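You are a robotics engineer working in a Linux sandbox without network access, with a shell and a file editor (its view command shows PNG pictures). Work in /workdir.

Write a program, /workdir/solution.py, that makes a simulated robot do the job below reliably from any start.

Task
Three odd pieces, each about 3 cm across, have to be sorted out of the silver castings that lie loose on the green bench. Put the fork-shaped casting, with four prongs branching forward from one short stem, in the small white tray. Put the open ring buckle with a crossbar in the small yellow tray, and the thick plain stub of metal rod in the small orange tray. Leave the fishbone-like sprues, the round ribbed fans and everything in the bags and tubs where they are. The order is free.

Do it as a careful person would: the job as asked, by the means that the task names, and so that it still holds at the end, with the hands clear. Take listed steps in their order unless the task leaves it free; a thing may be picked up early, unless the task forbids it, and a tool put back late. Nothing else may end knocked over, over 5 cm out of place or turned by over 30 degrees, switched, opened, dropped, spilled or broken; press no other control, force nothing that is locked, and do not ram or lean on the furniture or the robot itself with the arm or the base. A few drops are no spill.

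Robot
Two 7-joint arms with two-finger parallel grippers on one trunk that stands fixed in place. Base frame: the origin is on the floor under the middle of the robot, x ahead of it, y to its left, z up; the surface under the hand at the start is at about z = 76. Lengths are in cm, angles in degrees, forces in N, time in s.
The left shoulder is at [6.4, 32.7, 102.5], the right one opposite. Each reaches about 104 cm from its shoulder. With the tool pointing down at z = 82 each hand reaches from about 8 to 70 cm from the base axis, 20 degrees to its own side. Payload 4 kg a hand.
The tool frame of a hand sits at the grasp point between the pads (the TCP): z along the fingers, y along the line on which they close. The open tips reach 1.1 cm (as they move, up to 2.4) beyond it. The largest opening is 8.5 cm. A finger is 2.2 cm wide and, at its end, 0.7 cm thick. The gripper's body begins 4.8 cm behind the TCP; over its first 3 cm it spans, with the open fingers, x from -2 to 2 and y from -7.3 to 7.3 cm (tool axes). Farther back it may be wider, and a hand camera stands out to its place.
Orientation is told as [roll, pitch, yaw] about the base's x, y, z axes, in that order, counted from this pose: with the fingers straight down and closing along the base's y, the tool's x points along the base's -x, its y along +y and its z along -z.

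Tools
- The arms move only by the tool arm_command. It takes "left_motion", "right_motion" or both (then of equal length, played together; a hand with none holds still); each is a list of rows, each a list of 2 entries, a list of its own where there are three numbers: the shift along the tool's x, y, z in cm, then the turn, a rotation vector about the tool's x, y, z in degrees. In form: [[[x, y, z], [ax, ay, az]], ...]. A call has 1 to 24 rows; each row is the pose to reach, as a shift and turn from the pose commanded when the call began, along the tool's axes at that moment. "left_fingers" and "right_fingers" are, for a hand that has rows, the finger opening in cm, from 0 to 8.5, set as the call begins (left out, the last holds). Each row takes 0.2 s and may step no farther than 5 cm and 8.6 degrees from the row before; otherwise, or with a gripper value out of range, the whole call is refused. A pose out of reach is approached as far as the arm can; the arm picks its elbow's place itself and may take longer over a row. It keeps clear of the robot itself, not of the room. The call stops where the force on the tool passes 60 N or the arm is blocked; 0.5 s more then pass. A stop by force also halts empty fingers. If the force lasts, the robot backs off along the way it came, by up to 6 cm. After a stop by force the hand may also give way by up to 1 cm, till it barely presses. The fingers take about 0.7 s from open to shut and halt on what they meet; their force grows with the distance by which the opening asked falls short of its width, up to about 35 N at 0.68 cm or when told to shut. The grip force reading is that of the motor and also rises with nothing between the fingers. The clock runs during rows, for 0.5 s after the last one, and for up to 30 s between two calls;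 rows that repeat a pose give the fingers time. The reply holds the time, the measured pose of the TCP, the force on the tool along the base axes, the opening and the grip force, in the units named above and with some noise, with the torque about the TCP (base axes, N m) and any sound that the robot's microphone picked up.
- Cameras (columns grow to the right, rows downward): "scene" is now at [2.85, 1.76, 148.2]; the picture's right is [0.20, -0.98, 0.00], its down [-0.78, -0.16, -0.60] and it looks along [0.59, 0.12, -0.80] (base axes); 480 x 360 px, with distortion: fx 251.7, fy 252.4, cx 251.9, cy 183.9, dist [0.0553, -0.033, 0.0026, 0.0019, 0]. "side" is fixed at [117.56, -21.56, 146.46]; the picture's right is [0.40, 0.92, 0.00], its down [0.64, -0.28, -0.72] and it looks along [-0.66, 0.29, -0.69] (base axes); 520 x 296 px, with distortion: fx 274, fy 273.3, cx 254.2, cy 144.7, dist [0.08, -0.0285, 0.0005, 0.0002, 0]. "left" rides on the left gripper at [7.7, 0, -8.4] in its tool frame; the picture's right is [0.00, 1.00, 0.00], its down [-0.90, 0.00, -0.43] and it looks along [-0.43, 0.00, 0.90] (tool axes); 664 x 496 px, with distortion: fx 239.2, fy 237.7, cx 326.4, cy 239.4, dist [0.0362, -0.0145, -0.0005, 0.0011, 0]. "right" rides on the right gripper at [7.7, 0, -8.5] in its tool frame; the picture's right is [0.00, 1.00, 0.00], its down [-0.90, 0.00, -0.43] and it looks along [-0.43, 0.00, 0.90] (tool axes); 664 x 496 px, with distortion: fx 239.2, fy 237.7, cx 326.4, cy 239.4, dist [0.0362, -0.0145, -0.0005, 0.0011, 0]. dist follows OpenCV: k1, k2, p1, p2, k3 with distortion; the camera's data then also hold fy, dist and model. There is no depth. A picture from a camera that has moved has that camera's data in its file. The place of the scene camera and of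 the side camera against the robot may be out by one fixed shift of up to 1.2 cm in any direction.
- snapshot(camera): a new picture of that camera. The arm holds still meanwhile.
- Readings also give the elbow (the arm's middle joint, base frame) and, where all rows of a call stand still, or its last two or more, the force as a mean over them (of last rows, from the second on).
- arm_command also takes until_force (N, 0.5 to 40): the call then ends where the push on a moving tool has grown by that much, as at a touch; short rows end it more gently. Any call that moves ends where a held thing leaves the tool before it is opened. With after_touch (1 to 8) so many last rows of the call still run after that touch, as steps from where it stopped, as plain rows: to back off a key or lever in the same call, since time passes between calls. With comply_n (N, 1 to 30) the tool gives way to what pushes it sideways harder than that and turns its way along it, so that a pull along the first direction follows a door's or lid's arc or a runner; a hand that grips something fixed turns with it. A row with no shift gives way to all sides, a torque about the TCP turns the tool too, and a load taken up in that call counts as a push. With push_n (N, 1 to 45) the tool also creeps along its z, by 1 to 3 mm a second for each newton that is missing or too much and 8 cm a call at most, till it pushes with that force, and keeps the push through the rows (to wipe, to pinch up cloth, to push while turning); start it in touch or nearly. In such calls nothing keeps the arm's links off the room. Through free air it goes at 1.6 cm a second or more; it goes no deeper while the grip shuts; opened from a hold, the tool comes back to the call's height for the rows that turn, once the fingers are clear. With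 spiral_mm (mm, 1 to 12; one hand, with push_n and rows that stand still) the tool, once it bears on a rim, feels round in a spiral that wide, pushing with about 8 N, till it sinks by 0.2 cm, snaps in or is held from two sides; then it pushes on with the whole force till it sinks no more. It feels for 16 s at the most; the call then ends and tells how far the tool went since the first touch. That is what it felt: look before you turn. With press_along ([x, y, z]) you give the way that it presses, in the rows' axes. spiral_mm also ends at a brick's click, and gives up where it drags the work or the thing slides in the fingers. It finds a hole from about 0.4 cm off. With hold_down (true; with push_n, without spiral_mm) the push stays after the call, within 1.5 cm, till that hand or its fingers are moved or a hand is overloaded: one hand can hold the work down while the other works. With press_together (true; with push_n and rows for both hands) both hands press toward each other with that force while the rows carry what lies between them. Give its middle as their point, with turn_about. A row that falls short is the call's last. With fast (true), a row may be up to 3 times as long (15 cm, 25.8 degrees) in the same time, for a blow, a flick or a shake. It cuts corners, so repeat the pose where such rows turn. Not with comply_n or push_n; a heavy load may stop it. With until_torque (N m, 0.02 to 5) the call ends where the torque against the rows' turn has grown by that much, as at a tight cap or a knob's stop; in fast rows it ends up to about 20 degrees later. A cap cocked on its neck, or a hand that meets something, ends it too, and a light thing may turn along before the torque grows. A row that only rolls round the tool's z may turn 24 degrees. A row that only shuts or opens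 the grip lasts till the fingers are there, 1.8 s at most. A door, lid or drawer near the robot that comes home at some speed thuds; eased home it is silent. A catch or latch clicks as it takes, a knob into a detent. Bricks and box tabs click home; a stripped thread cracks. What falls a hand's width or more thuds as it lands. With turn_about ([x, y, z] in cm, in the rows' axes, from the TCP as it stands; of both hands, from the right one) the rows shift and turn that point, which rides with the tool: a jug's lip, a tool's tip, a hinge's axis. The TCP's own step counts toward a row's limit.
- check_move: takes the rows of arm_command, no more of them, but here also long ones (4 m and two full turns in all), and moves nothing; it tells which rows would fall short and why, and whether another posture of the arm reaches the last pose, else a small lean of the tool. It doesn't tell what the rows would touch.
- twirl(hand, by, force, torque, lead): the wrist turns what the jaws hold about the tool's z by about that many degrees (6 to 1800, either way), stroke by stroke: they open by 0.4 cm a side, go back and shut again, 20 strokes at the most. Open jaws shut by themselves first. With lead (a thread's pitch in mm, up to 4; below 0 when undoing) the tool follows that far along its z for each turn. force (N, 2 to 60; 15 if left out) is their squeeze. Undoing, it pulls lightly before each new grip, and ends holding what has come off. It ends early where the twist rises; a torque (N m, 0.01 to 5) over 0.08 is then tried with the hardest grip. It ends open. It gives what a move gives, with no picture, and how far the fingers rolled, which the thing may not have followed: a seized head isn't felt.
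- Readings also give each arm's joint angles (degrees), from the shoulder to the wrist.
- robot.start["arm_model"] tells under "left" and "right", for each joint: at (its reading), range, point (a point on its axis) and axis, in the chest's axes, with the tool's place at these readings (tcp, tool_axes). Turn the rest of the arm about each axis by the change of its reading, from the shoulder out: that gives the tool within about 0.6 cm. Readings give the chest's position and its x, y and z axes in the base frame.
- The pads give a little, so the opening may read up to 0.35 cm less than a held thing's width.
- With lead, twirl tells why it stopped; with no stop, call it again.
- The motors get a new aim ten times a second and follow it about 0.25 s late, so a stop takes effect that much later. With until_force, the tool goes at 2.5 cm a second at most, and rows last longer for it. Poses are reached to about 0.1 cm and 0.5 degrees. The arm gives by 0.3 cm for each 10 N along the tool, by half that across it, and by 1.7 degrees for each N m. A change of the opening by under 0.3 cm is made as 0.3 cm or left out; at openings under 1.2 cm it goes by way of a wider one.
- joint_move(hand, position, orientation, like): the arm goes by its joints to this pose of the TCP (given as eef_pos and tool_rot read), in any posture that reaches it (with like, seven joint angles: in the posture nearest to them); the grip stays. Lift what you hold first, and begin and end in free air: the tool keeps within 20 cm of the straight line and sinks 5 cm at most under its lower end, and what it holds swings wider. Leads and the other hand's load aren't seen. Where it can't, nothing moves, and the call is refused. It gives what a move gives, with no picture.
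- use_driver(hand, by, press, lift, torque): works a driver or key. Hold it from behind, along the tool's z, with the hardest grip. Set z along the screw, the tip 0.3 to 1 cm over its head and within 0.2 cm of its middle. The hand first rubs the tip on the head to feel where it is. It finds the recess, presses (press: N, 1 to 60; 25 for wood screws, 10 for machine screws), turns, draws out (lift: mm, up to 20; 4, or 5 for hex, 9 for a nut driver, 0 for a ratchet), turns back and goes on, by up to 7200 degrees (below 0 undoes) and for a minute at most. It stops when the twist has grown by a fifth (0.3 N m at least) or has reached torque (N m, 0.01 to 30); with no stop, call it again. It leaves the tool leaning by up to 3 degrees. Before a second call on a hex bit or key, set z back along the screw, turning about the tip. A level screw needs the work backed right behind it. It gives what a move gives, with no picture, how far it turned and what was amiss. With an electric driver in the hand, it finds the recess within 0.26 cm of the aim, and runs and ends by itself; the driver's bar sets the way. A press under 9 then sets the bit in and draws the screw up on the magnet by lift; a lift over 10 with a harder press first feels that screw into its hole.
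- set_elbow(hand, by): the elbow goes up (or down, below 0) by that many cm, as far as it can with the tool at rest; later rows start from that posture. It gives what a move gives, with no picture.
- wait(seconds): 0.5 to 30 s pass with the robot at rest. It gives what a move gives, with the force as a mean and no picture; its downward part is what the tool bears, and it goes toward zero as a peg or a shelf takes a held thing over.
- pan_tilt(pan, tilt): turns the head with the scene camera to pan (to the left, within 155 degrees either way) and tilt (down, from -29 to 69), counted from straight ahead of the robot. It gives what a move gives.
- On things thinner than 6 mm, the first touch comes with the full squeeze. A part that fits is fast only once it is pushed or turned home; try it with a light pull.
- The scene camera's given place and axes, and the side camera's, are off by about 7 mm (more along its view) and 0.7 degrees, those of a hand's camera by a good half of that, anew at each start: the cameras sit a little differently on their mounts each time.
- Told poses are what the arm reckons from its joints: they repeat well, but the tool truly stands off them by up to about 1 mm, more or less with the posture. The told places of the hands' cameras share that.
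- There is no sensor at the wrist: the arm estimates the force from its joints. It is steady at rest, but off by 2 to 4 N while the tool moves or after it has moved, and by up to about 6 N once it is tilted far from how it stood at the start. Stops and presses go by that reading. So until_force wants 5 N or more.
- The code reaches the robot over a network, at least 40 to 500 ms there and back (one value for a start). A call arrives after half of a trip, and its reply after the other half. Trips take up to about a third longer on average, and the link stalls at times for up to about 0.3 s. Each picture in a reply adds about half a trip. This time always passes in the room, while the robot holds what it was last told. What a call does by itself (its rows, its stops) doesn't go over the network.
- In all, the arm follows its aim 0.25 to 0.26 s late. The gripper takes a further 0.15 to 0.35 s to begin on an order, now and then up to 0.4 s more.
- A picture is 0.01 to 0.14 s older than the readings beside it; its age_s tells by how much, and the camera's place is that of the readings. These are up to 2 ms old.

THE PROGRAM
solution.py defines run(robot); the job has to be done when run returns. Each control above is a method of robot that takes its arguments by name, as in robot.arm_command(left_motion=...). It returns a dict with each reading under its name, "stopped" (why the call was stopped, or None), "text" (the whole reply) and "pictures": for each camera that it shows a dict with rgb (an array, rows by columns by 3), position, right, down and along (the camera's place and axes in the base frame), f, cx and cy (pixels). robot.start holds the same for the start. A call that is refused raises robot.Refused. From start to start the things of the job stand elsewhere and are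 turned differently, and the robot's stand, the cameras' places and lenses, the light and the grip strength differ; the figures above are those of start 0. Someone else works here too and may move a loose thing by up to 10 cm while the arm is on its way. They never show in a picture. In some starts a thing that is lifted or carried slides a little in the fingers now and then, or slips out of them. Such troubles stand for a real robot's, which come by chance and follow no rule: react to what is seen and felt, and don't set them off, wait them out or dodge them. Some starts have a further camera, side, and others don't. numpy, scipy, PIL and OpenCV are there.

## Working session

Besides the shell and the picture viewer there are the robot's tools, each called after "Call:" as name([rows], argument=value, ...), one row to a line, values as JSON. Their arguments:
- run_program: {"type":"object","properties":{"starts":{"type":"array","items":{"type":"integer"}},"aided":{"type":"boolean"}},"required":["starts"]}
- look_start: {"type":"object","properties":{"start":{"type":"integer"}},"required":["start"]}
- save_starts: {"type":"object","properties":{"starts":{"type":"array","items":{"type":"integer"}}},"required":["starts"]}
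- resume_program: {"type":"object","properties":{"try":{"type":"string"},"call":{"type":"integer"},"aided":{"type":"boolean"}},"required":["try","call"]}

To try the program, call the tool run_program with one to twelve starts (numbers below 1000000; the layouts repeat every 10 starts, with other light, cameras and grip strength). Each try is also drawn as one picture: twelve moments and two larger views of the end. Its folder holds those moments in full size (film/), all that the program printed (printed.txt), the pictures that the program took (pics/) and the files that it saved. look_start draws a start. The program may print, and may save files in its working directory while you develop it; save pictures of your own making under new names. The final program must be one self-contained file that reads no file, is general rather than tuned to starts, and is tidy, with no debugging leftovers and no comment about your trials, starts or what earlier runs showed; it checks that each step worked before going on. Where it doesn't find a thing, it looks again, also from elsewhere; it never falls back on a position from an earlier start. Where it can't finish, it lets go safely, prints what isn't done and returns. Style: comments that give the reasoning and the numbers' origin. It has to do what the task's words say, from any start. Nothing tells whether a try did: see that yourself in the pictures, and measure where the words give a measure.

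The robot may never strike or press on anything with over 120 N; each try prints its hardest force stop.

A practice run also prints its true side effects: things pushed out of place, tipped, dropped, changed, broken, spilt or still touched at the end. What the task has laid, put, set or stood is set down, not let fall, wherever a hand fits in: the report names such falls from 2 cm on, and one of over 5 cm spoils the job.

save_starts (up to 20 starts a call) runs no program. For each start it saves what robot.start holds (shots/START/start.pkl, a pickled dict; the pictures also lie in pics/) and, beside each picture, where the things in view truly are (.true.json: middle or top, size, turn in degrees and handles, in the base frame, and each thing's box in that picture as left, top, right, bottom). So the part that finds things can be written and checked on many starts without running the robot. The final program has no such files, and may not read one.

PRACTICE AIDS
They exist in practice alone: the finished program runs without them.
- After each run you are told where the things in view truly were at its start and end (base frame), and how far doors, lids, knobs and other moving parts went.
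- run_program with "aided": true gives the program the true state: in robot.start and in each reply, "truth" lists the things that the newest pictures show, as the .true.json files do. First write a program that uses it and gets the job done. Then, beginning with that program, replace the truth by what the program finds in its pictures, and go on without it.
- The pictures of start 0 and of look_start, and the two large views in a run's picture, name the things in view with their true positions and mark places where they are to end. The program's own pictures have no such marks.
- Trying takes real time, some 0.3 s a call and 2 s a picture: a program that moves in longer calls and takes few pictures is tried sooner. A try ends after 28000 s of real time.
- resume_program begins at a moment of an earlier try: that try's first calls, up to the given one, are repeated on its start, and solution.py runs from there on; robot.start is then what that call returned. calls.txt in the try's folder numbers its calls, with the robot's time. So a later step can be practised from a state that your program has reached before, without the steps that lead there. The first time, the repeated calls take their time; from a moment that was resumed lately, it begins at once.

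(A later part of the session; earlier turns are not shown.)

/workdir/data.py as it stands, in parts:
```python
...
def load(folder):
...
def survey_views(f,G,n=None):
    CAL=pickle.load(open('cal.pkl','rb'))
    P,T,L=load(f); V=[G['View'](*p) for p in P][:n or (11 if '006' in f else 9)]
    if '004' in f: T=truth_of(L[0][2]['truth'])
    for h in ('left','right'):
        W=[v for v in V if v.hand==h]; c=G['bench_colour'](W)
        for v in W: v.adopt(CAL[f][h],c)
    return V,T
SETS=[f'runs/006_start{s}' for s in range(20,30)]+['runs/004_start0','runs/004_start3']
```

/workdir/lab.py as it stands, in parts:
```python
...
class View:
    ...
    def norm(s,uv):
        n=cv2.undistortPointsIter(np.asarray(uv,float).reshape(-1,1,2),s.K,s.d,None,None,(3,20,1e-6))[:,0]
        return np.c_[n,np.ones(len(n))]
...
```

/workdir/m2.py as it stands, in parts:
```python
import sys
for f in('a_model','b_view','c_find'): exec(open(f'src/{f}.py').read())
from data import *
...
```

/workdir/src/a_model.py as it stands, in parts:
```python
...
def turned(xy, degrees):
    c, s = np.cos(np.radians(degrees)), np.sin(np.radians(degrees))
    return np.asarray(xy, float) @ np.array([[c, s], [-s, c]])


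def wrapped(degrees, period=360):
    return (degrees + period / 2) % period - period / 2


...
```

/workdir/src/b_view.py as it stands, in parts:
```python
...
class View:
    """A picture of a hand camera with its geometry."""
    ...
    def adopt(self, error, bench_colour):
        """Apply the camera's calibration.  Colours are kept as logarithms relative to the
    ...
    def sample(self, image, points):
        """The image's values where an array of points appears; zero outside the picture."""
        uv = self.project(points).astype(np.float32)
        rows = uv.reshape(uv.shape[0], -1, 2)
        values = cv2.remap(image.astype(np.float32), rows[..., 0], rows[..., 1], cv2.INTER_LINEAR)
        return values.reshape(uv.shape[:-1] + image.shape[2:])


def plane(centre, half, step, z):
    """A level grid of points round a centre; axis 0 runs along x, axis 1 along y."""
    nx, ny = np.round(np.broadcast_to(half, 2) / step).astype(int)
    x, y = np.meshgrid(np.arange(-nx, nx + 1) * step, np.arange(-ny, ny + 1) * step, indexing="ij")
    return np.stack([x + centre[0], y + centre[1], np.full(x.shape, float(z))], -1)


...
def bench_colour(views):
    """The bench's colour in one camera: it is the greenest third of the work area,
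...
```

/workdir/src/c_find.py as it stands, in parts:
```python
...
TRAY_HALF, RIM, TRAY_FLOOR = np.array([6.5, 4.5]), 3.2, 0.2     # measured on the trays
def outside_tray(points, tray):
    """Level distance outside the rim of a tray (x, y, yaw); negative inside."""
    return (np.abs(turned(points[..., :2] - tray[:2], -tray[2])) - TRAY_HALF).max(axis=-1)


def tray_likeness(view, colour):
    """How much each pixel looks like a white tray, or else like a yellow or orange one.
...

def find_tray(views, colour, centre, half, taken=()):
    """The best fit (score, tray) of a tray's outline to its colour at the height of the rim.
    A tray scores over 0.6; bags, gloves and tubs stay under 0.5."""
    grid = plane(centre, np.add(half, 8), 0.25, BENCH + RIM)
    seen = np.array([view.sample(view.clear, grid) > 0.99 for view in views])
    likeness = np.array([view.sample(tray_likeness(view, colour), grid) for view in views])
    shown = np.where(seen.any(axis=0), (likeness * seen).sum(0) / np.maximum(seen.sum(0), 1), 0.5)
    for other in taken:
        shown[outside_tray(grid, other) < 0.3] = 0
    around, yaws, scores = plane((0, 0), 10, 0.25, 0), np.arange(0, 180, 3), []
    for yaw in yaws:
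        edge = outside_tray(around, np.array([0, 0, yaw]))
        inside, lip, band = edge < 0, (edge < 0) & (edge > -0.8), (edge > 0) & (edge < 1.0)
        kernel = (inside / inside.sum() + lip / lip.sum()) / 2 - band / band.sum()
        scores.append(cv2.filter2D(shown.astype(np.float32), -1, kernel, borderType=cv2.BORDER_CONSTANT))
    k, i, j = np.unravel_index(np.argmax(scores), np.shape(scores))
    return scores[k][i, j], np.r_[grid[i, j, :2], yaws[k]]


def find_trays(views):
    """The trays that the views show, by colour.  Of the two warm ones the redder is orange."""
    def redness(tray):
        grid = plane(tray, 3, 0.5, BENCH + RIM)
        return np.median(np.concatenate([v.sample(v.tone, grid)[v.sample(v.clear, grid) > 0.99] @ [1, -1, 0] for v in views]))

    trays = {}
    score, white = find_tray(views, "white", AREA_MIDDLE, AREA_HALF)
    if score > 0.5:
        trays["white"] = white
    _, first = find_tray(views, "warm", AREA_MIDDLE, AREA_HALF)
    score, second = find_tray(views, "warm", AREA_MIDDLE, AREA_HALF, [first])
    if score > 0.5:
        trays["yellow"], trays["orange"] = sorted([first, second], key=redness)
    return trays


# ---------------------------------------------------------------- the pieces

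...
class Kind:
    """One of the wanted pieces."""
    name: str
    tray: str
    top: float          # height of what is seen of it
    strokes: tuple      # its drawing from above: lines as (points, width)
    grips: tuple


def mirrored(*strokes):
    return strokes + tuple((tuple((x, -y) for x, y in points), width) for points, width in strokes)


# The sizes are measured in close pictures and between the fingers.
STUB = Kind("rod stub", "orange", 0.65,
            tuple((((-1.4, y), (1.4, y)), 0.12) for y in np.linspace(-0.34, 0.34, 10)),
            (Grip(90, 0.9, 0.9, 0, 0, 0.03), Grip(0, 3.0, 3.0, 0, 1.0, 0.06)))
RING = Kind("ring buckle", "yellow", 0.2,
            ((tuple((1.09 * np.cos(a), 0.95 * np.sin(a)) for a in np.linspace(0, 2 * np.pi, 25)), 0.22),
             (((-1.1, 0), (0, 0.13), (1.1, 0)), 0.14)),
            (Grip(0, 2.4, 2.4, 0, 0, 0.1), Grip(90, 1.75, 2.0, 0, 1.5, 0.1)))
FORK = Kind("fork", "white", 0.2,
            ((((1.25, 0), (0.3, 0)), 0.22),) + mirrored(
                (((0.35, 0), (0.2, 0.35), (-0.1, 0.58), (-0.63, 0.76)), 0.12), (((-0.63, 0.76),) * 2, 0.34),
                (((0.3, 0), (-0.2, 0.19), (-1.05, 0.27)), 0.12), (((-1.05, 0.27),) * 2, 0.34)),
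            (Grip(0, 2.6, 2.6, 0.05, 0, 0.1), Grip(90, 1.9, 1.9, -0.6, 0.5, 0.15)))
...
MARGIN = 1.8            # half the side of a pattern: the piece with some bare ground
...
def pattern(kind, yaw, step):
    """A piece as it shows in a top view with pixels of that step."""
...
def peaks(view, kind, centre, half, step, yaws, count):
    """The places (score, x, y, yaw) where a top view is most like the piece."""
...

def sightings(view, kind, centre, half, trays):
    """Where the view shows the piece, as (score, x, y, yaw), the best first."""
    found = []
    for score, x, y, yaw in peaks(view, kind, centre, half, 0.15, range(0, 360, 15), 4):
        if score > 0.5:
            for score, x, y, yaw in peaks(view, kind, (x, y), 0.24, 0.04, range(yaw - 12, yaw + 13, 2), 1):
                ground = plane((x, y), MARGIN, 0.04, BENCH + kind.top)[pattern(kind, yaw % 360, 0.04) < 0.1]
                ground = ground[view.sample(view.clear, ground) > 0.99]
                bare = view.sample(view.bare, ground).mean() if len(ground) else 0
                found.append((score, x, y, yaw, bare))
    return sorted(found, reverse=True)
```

View /workdir/view/m.png

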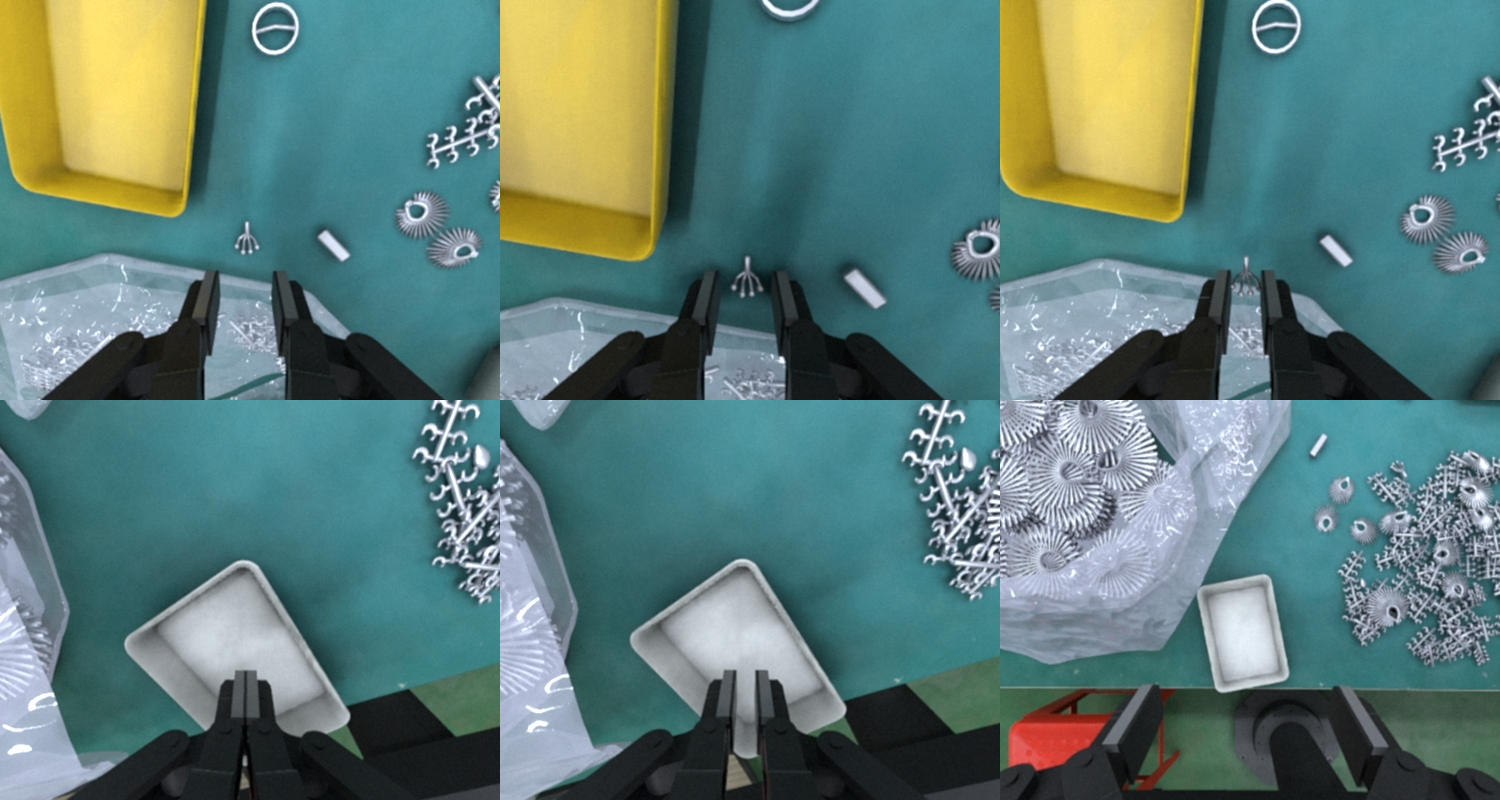

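```bash
cd /workdir && cat > t14.py <<'E'
import time,pickle
for f in('a_model','b_view','c_find'): exec(open(f'src/{f}.py').read())
from data import *
np.set_printoptions(suppress=True,linewidth=220,precision=2)
K={'stub':STUB,'ring':RING,'fork':FORK}
def feat(view,kind,x,y,yaw):
    grid=plane((x,y),MARGIN,0.04,BENCH+kind.top); d=pattern(kind,yaw%360,0.04); cl=view.sample(view.clear,grid)>.99
    s=np.log(view.sample(view.rgb.min(axis=2),grid)+4)
    a,b=cl&(d>170),cl&(d<.1)
    return (s[a].mean()-s[b].mean() if a.any() and b.any() else 0), a.sum()/(d>170).sum()
R={n:[] for n in K}
for f in SETS:
    V,T=survey_views(f,globals())
    for n,k in K.items():
        for i,v in enumerate(V):
            for s in sightings(v,k,AREA_MIDDLE,AREA_HALF,{}):
                R[n].append((np.linalg.norm(np.array(s[1:3])-T[n][:2]),s[0],s[4],*feat(v,k,*s[1:4]),s[1],s[2],i,SETS.index(f)))
pickle.dump(R,open('feat.pkl','wb'))
for n in K:
    S=np.array(R[n]); g=S[S[:,0]<1]; b=S[S[:,0]>=1]
    print(n,'true',len(g),'score',np.percentile(g[:,1],[0,10,50]),'bare',np.percentile(g[:,2],[0,10,50]),'contrast',np.percentile(g[:,3],[0,10,50]),'seen',np.percentile(g[:,4],[0,10,50]),'err',np.percentile(g[:,0],[50,90,100]))
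    for lim in (0,.3,.5):
        c=b[(b[:,3]>.25)&(b[:,2]>=lim)]; print('  false contrast>.25 bare>',lim,len(c),c[np.argsort(-c[:,1])][:3,1:].tolist() and c[np.argsort(-c[:,1])][:3,1:])
# pieces in trays
f='runs/004_start0'; P,T,L=load(f); CAL=pickle.load(open('cal.pkl','rb'))
V=[View(*p) for p in P]; c=bench_colour([v for v in V[:9] if v.hand=='left'])
for i,n in((14,'stub'),(15,'stub'),(16,'stub'),(22,'stub'),(21,'ring'),(22,'ring')):
    V[i].adopt(CAL[f]['left'],c)
    print(i,n,T[n],[np.r_[s,feat(V[i],K[n],*s[1:4])] for s in sightings(V[i],K[n],T[n][:2],6,{})][:2])
E
time python t14.py
```

```text
stub true 100 score [0.77 0.94 0.97] bare [0.68 0.94 0.99] contrast [0.48 0.77 0.97] seen [0.88 1.   1.  ] err [0.17 0.29 0.67]
  false contrast>.25 bare> 0 301 [[  0.9    0.97   0.5    0.98  30.16 -11.02   3.     7.  ]
 [  0.88   0.94   1.12   1.    45.76  16.46   2.    10.  ]
 [  0.88   0.39   0.43   1.    70.1  -27.     9.     2.  ]]
  false contrast>.25 bare> 0.3 226 [[  0.9    0.97   0.5    0.98  30.16 -11.02   3.     7.  ]
 [  0.88   0.94   1.12   1.    45.76  16.46   2.    10.  ]
 [  0.88   0.39   0.43   1.    70.1  -27.     9.     2.  ]]
  false contrast>.25 bare> 0.5 97 [[  0.9    0.97   0.5    0.98  30.16 -11.02   3.     7.  ]
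 [  0.88   0.94   1.12   1.    45.76  16.46   2.    10.  ]
 [  0.88   0.92   0.96   0.99 101.56 -20.97  10.     4.  ]]
ring true 102 score [0.54 0.72 0.92] bare [0.56 0.86 0.96] contrast [0.25 0.49 0.75] seen [0.66 1.   1.  ] err [0.18 0.32 0.54]
  false contrast>.25 bare> 0 301 [[ 0.59  0.47  0.58  1.   52.14  6.68  1.    6.  ]
 [ 0.59  0.51  0.3   1.   61.93  6.83  1.    9.  ]
 [ 0.59  0.47  0.56  1.   57.16 11.66  1.    1.  ]]
  false contrast>.25 bare> 0.3 283 [[ 0.59  0.47  0.58  1.   52.14  6.68  1.    6.  ]
 [ 0.59  0.51  0.3   1.   61.93  6.83  1.    9.  ]
 [ 0.59  0.47  0.56  1.   57.16 11.66  1.    1.  ]]
  false contrast>.25 bare> 0.5 136 [[ 0.59  0.51  0.3   1.   61.93  6.83  1.    9.  ]
 [ 0.59  0.54  0.62  1.   57.09  6.71  1.    3.  ]
 [ 0.58  0.51  0.54  1.   62.04 12.56  8.    0.  ]]
fork true 95 score [0.64 0.75 0.88] bare [0.   0.94 0.99] contrast [0.14 0.59 0.71] seen [0.69 1.   1.  ] err [0.16 0.28 0.54]
  false contrast>.25 bare> 0 266 [[  0.7    0.93   0.95   0.98  50.19 -34.31  10.     8.  ]
 [  0.67   0.31   0.69   1.    52.1   -6.64   9.     2.  ]
 [  0.67   0.95   0.87   0.85  71.79 -33.9   10.     2.  ]]
  false contrast>.25 bare> 0.3 202 [[  0.7    0.93   0.95   0.98  50.19 -34.31  10.     8.  ]
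 [  0.67   0.31   0.69   1.    52.1   -6.64   9.     2.  ]
 [  0.67   0.95   0.87   0.85  71.79 -33.9   10.     2.  ]]
  false contrast>.25 bare> 0.5 150 [[  0.7    0.93   0.95   0.98  50.19 -34.31  10.     8.  ]
 [  0.67   0.95   0.87   0.85  71.79 -33.9   10.     2.  ]
 [  0.67   0.96   0.86   0.85  81.73 -33.86  10.     4.  ]]
14 stub [ 82.9  -8.4  76.6 -29.    0. ] [array([  0.96,  82.9 ,  -8.25, 152.  ,   0.  ,   1.01,   1.  ])]
15 stub [ 82.9  -8.4  76.6 -29.    0. ] [array([  0.96,  82.9 ,  -8.25, 152.  ,   0.  ,   0.94,   1.  ])]
16 stub [ 82.9  -8.4  76.6 -29.    0. ] [array([  0.97,  82.98,  -8.44, 152.  ,   0.  ,   1.11,   1.  ]), array([  0.59,  80.01, -11.02,   2.  ,   0.  ,   0.46,   1.  ])]
22 stub [ 82.9  -8.4  76.6 -29.    0. ] [array([  0.96,  82.86,  -8.4 , 152.  ,   0.  ,   1.  ,   1.  ]), array([  0.59,  86.73, -14.32,   2.  ,   0.5 ,   0.4 ,   1.  ])]
21 ring [  83.7    6.6   76.4 -110.     0. ] [array([  0.91,  83.66,   6.79, 251.  ,   0.  ,   0.88,   1.  ])]
22 ring [  83.7    6.6   76.4 -110.     0. ] [array([  0.88,  83.7 ,   6.75, 251.  ,   0.  ,   0.7 ,   1.  ])]
real	3m18.343s
user	3m17.898s
sys	0m1.772s
```

```bash
cd /workdir && python - <<'E'
s=open('src/c_find.py').read()
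i=s.index('def sightings(')
s=s[:i]+'''def stands_out(view, kind, place, trays):
    """Whether a match is metal that lies by itself: a streak has too little contrast, and
    what lies in a bag or a tub has neither bench nor tray round it."""
    grid = plane(place, MARGIN, 0.04, BENCH + kind.top)
    drawn, clear = pattern(kind, int(place[2]) % 360, 0.04), view.sample(view.clear, grid) > 0.99
    metal, ground = clear & (drawn > 170), clear & (drawn < 0.1)
    if metal.sum() < 0.6 * (drawn > 170).sum() or not ground.any():
        return False
    silver = np.log(view.sample(view.rgb.min(axis=2), grid) + 4)
    in_tray = any(outside_tray(place, tray) < -0.8 for tray in trays.values())
    return (silver[metal].mean() - silver[ground].mean() > 0.25
            and (in_tray or view.sample(view.bare, grid)[ground].mean() > 0.3))


def sightings(view, kind, centre, half, trays):
    """Where the view shows the piece, as rows of (score, x, y, yaw): coarsely, then finely."""
    found = []
    for score, x, y, yaw in peaks(view, kind, centre, half, 0.15, range(0, 360, 15), 4):
        if score > 0.5:
            found += peaks(view, kind, (x, y), 0.24, 0.04, range(yaw - 12, yaw + 13, 2), 1)
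    return [row for row in found if row[0] > kind.least and stands_out(view, kind, np.array(row[1:]), trays)]


def locate(views, kind, centre, half, trays):
    """The piece's place (x, y, yaw), or None.  Of several views two at least have to agree,
    which a likeness at another height than the bench's does not survive."""
    rows = np.array([row for view in views for row in sightings(view, kind, centre, half, trays)]).reshape(-1, 4)
    agree = (distance.cdist(rows[:, 1:3], rows[:, 1:3]) < 0.7) & (np.abs(wrapped(rows[:, 3:] - rows[:, 3], 180)) < 20)
    support = agree @ (rows[:, 0] - kind.least) * (agree.sum(axis=1) >= min(2, len(views)))
    if not support.any():
        return None
    group = rows[agree[support.argmax()]]
    return np.r_[np.median(group[:, 1:3], axis=0), group[group[:, 0].argmax(), 3]]

'''
s=s.replace('''    top: float          # height of what is seen of it
''','''    top: float          # height of what is seen of it
    least: float        # correlation with its drawing that clutter seldom reaches
''')
s=s.replace('"orange", 0.65,','"orange", 0.65, 0.85,').replace('"yellow", 0.2,','"yellow", 0.2, 0.65,').replace('"white", 0.2,','"white", 0.2, 0.68,')
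# tray fit relative to what can be seen
old=s[s.index('def find_tray('):s.index('def find_trays(')]
new='''def find_tray(views, colour, centre, half, taken=()):
    """The tray (x, y, yaw) whose outline best fits its colour at the height of the rim, or None."""
    grid = plane(centre, np.add(half, 8), 0.25, BENCH + RIM)
    seen = np.array([view.sample(view.clear, grid) > 0.99 for view in views])
    likeness = np.array([view.sample(tray_likeness(view, colour), grid) for view in views])
    votes = ((likeness - 0.5) * seen).sum(axis=0) / np.maximum(seen.sum(axis=0), 1)
    for other in taken:
        votes[outside_tray(grid, other) < 0.3] = -0.5

    def weights(points, tray):
        edge = outside_tray(points, tray)
        inside, lip, band = edge < 0, (edge < 0) & (edge > -0.8), (edge > 0) & (edge < 1.0)
        return (inside / inside.sum() + lip / lip.sum()) / 2 - band / band.sum()

    around, yaws = plane((0, 0), 10, 0.25, 0), np.arange(0, 180, 3)
    scores = [cv2.filter2D(votes.astype(np.float32), -1, weights(around, np.array([0, 0, yaw])),
                           borderType=cv2.BORDER_CONSTANT)[32:-32, 32:-32] for yaw in yaws]
    k, i, j = np.unravel_index(np.argmax(scores), np.shape(scores))
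    tray = np.r_[grid[i + 32, j + 32, :2], yaws[k]]
    # Trays reach over 0.6 of what their visible part could; bags, gloves and tubs stay under 0.45.
    possible = (np.abs(weights(grid, tray)) * seen.any(axis=0)).sum() / 2
    return tray if possible > 0.4 and scores[k][i, j] > 0.52 * possible else None


'''
s=s.replace(old,new)
old=s[s.index('    trays = {}\n'):s.index('# ---------------------------------------------------------------- the pieces')]
new='''    trays = {}
    white = find_tray(views, "white", AREA_MIDDLE, AREA_HALF)
    if white is not None:
        trays["white"] = white
    first = find_tray(views, "warm", AREA_MIDDLE, AREA_HALF)
    second = None if first is None else find_tray(views, "warm", AREA_MIDDLE, AREA_HALF, [first])
    if second is not None:
        trays["yellow"], trays["orange"] = sorted([first, second], key=redness)
    return trays


'''
s=s.replace(old,new)
open('src/c_find.py','w').write(s)
E
cat > src/d_plan.py <<'E'
# ---------------------------------------------------------------- free space

class Room:
    """The space over the bench, without the trays and the pieces, which may move.

    There is no depth, but a point is surely free where a camera sees bare bench behind it.
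    What is left over holds every obstacle, and somewhat more."""

    STEP, HEIGHT = 0.5, 18.0        # the tallest bag stands about 14 cm high

    def __init__(self, views, trays, pieces):
        grid = plane(AREA_MIDDLE, AREA_HALF, self.STEP, BENCH)
        heights = np.arange(self.STEP / 2, self.HEIGHT, self.STEP)
        self.corner = grid[0, 0] + [0, 0, heights[0]]
        free = np.zeros(grid.shape[:2] + heights.shape, bool)
        for view in views:
            free |= self.seen_through(view, grid, heights, trays, pieces)
        for tray in trays.values():
            free |= (outside_tray(grid, tray) < 0.5)[..., None] & (heights < RIM + 1)
        inside, outside = ndimage.distance_transform_edt(~free), ndimage.distance_transform_edt(free)
        self.distance = (np.where(free, outside - 0.5, 0.5 - inside) * self.STEP).astype(np.float32)
        self.footing = ndimage.distance_transform_edt(free[..., 0]) * self.STEP

    @staticmethod
    def seen_through(view, grid, heights, trays, pieces):
        ground = plane(AREA_MIDDLE, (60, 70), 0.25, BENCH)
        foot, above = view.position[:2], view.position[2] - BENCH

        def at_height(z):
            return foot + (ground[..., :2] - foot) * (above - z) / above

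        def disc(width):
            return cv2.getStructuringElement(cv2.MORPH_ELLIPSE, (round(width / 0.5) * 2 + 1,) * 2)

        bare = (view.sample(view.bare, ground) > 0.5).astype(np.uint8)
        for kind, place in pieces.items():
            bare[(np.abs(turned(at_height(kind.top / 2) - place[:2], -place[2])) < kind.half + 0.4).all(axis=-1)] = 1
        # The gaps between heaped castings are no room for a finger, but they show that
        # nothing tall stands there.
        low = cv2.morphologyEx(bare, cv2.MORPH_OPEN, disc(1.5))
        high = cv2.morphologyEx(bare, cv2.MORPH_CLOSE, disc(4.0))
        for tray in trays.values():
            high[outside_tray(at_height(RIM), tray) < 0.5] = 1
        high &= view.sample(view.clear, ground) > 0.99
        layers = []
        for z in heights:
            cells = ((foot + (grid[..., :2] - foot) * above / (above - z) - ground[0, 0, :2]) / 0.25).astype(np.float32)
            layers.append(cv2.remap(low if z < RIM else high, cells[..., 1], cells[..., 0], cv2.INTER_NEAREST))
        return np.stack(layers, -1) > 0

    def lookup(self, table, points):
        cells = np.moveaxis((points - self.corner) / self.STEP, -1, 0)[:table.ndim]
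        return ndimage.map_coordinates(table, cells, order=1, mode="nearest")

    def clearance(self, points, trays, pieces):
        """Distance from each point to the nearest thing; negative inside."""
        height = points[..., 2] - BENCH
        gap = self.lookup(self.distance, points) + np.maximum(height - self.HEIGHT, 0)
        for tray in trays.values():
            # The walls slope in, so that they fill a band 0.8 cm wide.
            gap = np.minimum(gap, np.maximum(np.abs(outside_tray(points, tray) + 0.4) - 0.4, height - RIM))
        for kind, place in pieces.items():
            beside = (np.abs(turned(points[..., :2] - place[:2], -place[2])) - kind.half).max(axis=-1)
            gap = np.minimum(gap, np.maximum(beside, height - kind.top - 0.3))
        return gap

E
python - <<'E'
s=open('/workdir/src/c_find.py').read()
s=s.replace('''    top: float          # height of what is seen of it
''','''    size: tuple         # length and width
    top: float          # height of what is seen of it
''')
s=s.replace('"orange", 0.65,','"orange", (3.0, 0.9), 0.65,').replace('"yellow", 0.2,','"yellow", (2.4, 2.1), 0.2,').replace('"white", 0.2,','"white", (2.6, 1.9), 0.2,')
s=s.replace('''    grips: tuple

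''','''    grips: tuple

    @property
    def half(self):
        return np.array(self.size) / 2

''',1)
open('/workdir/src/c_find.py','w').write(s)
E
cat > t15.py <<'E'
import time,pickle,sys
for f in('a_model','b_view','c_find','d_plan'): exec(open(f'src/{f}.py').read())
from data import *
np.set_printoptions(suppress=True,linewidth=220,precision=2)
K={'stub':STUB,'ring':RING,'fork':FORK}; F={}
for f in SETS:
    V,T=survey_views(f,globals()); t=time.time()
    tr=find_trays(V); o=[f'{max(np.linalg.norm(tr[k][:2]-T[k][:2]) for k in ("white","yellow","orange")):.2f}']
    P={n:locate(V,k,AREA_MIDDLE,AREA_HALF,tr) for n,k in K.items()}
    print(f[9:],round(time.time()-t,1),*o,*[(n,(P[n][:2]-T[n][:2]),wrapped(P[n][2]-T[n][3],180)) for n in K])
    F[f]=tr,P
pickle.dump(F,open('found.pkl','wb'))
E
time python t15.py
```

```text
start20 21.0 0.14 ('stub', array([-0.08, -0.05]), np.float64(-1.0)) ('ring', array([ 0.07, -0.01]), np.float64(0.0)) ('fork', array([ 0.06, -0.1 ]), np.float64(-2.0))
start21 17.2 0.35 ('stub', array([ 0.03, -0.11]), np.float64(1.0)) ('ring', array([0.15, 0.05]), np.float64(-1.0)) ('fork', array([0.1 , 0.08]), np.float64(-1.0))
start22 15.4 0.16 ('stub', array([-0.05,  0.11]), np.float64(0.0)) ('ring', array([ 0.11, -0.02]), np.float64(1.0)) ('fork', array([0.02, 0.  ]), np.float64(-1.0))
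start23 15.3 0.28 ('stub', array([-0.09,  0.1 ]), np.float64(-1.0)) ('ring', array([-0.06,  0.16]), np.float64(0.0)) ('fork', array([0.11, 0.14]), np.float64(0.0))
start24 16.0 0.25 ('stub', array([ 0.01, -0.06]), np.float64(-1.0)) ('ring', array([ 0.07, -0.15]), np.float64(0.0)) ('fork', array([0.07, 0.05]), np.float64(1.0))
start25 15.9 0.05 ('stub', array([0.02, 0.14]), np.float64(0.0)) ('ring', array([0.08, 0.  ]), np.float64(0.0)) ('fork', array([-0.06,  0.07]), np.float64(0.0))
start26 17.6 0.25 ('stub', array([ 0.07, -0.2 ]), np.float64(0.0)) ('ring', array([ 0.11, -0.15]), np.float64(-1.0)) ('fork', array([ 0.13, -0.14]), np.float64(0.0))
start27 15.7 0.25 ('stub', array([-0.14,  0.03]), np.float64(1.0)) ('ring', array([-0.03, -0.1 ]), np.float64(0.0)) ('fork', array([-0.01, -0.05]), np.float64(0.0))
start28 16.3 0.18 ('stub', array([-0.06, -0.02]), np.float64(0.0)) ('ring', array([ 0.01, -0.09]), np.float64(-3.0)) ('fork', array([0.03, 0.08]), np.float64(-1.0))
start29 17.6 0.21 ('stub', array([0.13, 0.09]), np.float64(0.0)) ('ring', array([ 0.25, -0.02]), np.float64(0.0)) ('fork', array([0.09, 0.03]), np.float64(0.0))
start0 13.9 0.25 ('stub', array([-0.11,  0.  ]), np.float64(-1.0)) ('ring', array([-0.04, -0.01]), np.float64(1.0)) ('fork', array([-0.01,  0.03]), np.float64(-2.0))
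start3 13.7 0.21 ('stub', array([ 0.02, -0.01]), np.float64(1.0)) ('ring', array([ 0.11, -0.05]), np.float64(1.0)) ('fork', array([0.07, 0.02]), np.float64(0.0))
real	3m19.196s
user	3m19.438s
sys	0m1.920s
```

```bash
cd /workdir && cat > t16.py <<'E'
import time,pickle,sys
for f in('a_model','b_view','c_find','d_plan'): exec(open(f'src/{f}.py').read())
from data import *
K={'stub':STUB,'ring':RING,'fork':FORK}; F=pickle.load(open('found.pkl','rb')); ims=[]
for n in sys.argv[1:]:
    f=f'runs/006_start{n}'; V,T=survey_views(f,globals()); tr,P=F[f]; t=time.time()
    R=Room(V,tr,{K[n]:p for n,p in P.items()}); print(time.time()-t)
    solid=R.distance<0; top=np.where(solid.any(-1),solid.shape[-1]-solid[...,::-1].argmax(-1),0)*.5
    im=cv2.applyColorMap((top/18*255).astype(np.uint8),cv2.COLORMAP_TURBO); im[top==0]=0
    im=cv2.resize(im,None,fx=3,fy=3,interpolation=cv2.INTER_NEAREST)
    g=plane(AREA_MIDDLE,AREA_HALF,.5,BENCH); g=cv2.resize(g,None,fx=3,fy=3)
    for t in tr.values(): im[np.abs(outside_tray(g,t))<.15]=255
    for p in P.values(): im[np.linalg.norm(g[...,:2]-p[:2],axis=-1)<.8]=255
    S=np.array([np.where((v.sample(v.clear,g)>.99)[...,None],v.sample(v.rgb,g),np.nan) for v in V])
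    bg=np.nan_to_num(np.nanmedian(S,0)).astype(np.uint8)[...,::-1]
    ims.append(np.vstack([im[::-1,::-1],bg[::-1,::-1]]))
cv2.imwrite('view/m.png',np.hstack(ims))
E
python t16.py 20 28 29 2>&1 | grep -v -i warn
```

```text
  bg=np.nan_to_num(np.nanmedian(S,0)).astype(np.uint8)[...,::-1]
2.8292624950408936
2.4961929321289062
2.578251600265503
```

View /workdir/view/m.png

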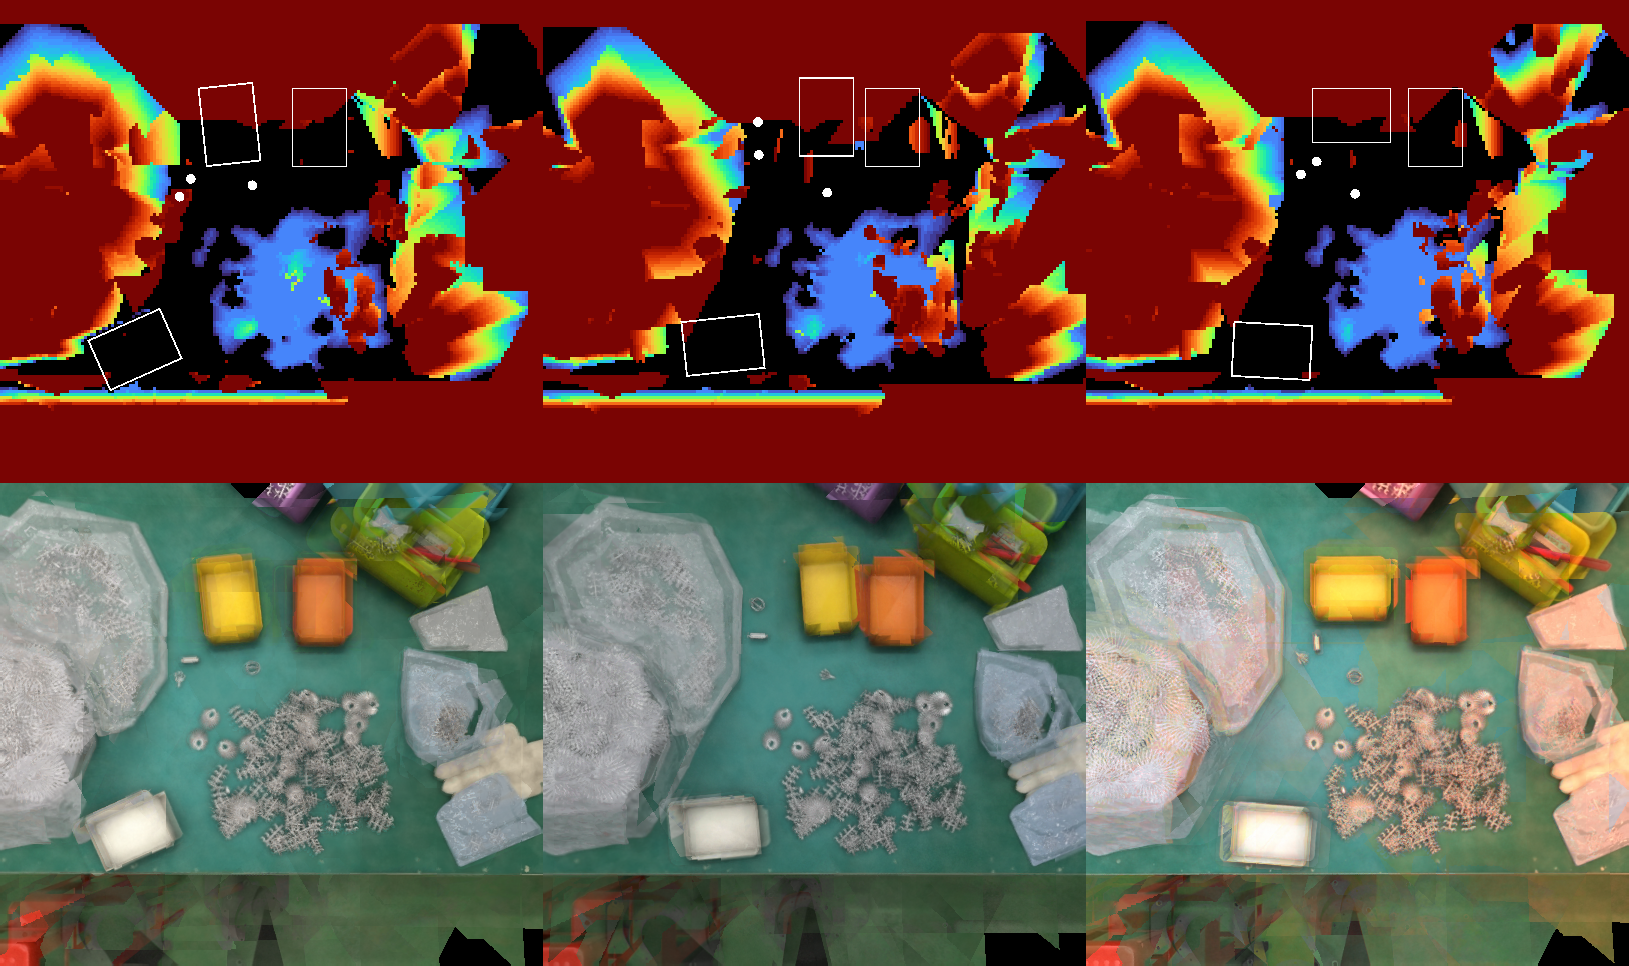

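```bash
cd /workdir && cat > t17.py <<'E'
import time,pickle,sys
for f in('a_model','b_view','c_find','d_plan'): exec(open(f'src/{f}.py').read())
from data import *
K={'stub':STUB,'ring':RING,'fork':FORK}; F=pickle.load(open('found.pkl','rb')); ims=[]
for n in sys.argv[1:]:
    f=f'runs/006_start{n}'; V,T=survey_views(f,globals()); tr,P=F[f]; t=time.time()
    R=Room(V,tr,{K[n]:p for n,p in P.items()}); solid=R.distance<0; rows=[]
    for x in (40,46,52,58,64,70,76,82,88):
        s=solid[int((x-25)*2)].T[::-1,::-1].astype(np.uint8)*200; s=cv2.resize(s,None,fx=3,fy=3,interpolation=0); s[-1]=255; s[:,::60]=90
        cv2.putText(s,f'x{x}',(250,15),0,.5,255,1); rows.append(s)
    ims.append(np.vstack(rows))
cv2.imwrite('view/m.png',np.hstack(ims))
E
python t17.py 20 28 29; python - <<'E'
import cv2,glob
ims=[cv2.resize(cv2.imread(f),None,fx=1.5,fy=1.5) for f in ['/workdir/start0/pics/000_side.png']]
print(glob.glob('/workdir/shots/*/pics/*side.png'))
E
```

```text
['/workdir/shots/3/pics/000_side.png', '/workdir/shots/8/pics/000_side.png', '/workdir/shots/5/pics/000_side.png', '/workdir/shots/17/pics/000_side.png', '/workdir/shots/9/pics/000_side.png', '/workdir/shots/2/pics/000_side.png', '/workdir/shots/11/pics/000_side.png', '/workdir/shots/13/pics/000_side.png', '/workdir/shots/6/pics/000_side.png', '/workdir/shots/14/pics/000_side.png', '/workdir/shots/19/pics/000_side.png', '/workdir/shots/7/pics/000_side.png', '/workdir/shots/0/pics/000_side.png', '/workdir/shots/10/pics/000_side.png', '/workdir/shots/18/pics/000_side.png', '/workdir/shots/15/pics/000_side.png', '/workdir/shots/12/pics/000_side.png', '/workdir/shots/16/pics/000_side.png', '/workdir/shots/4/pics/000_side.png', '/workdir/shots/1/pics/000_side.png']
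```

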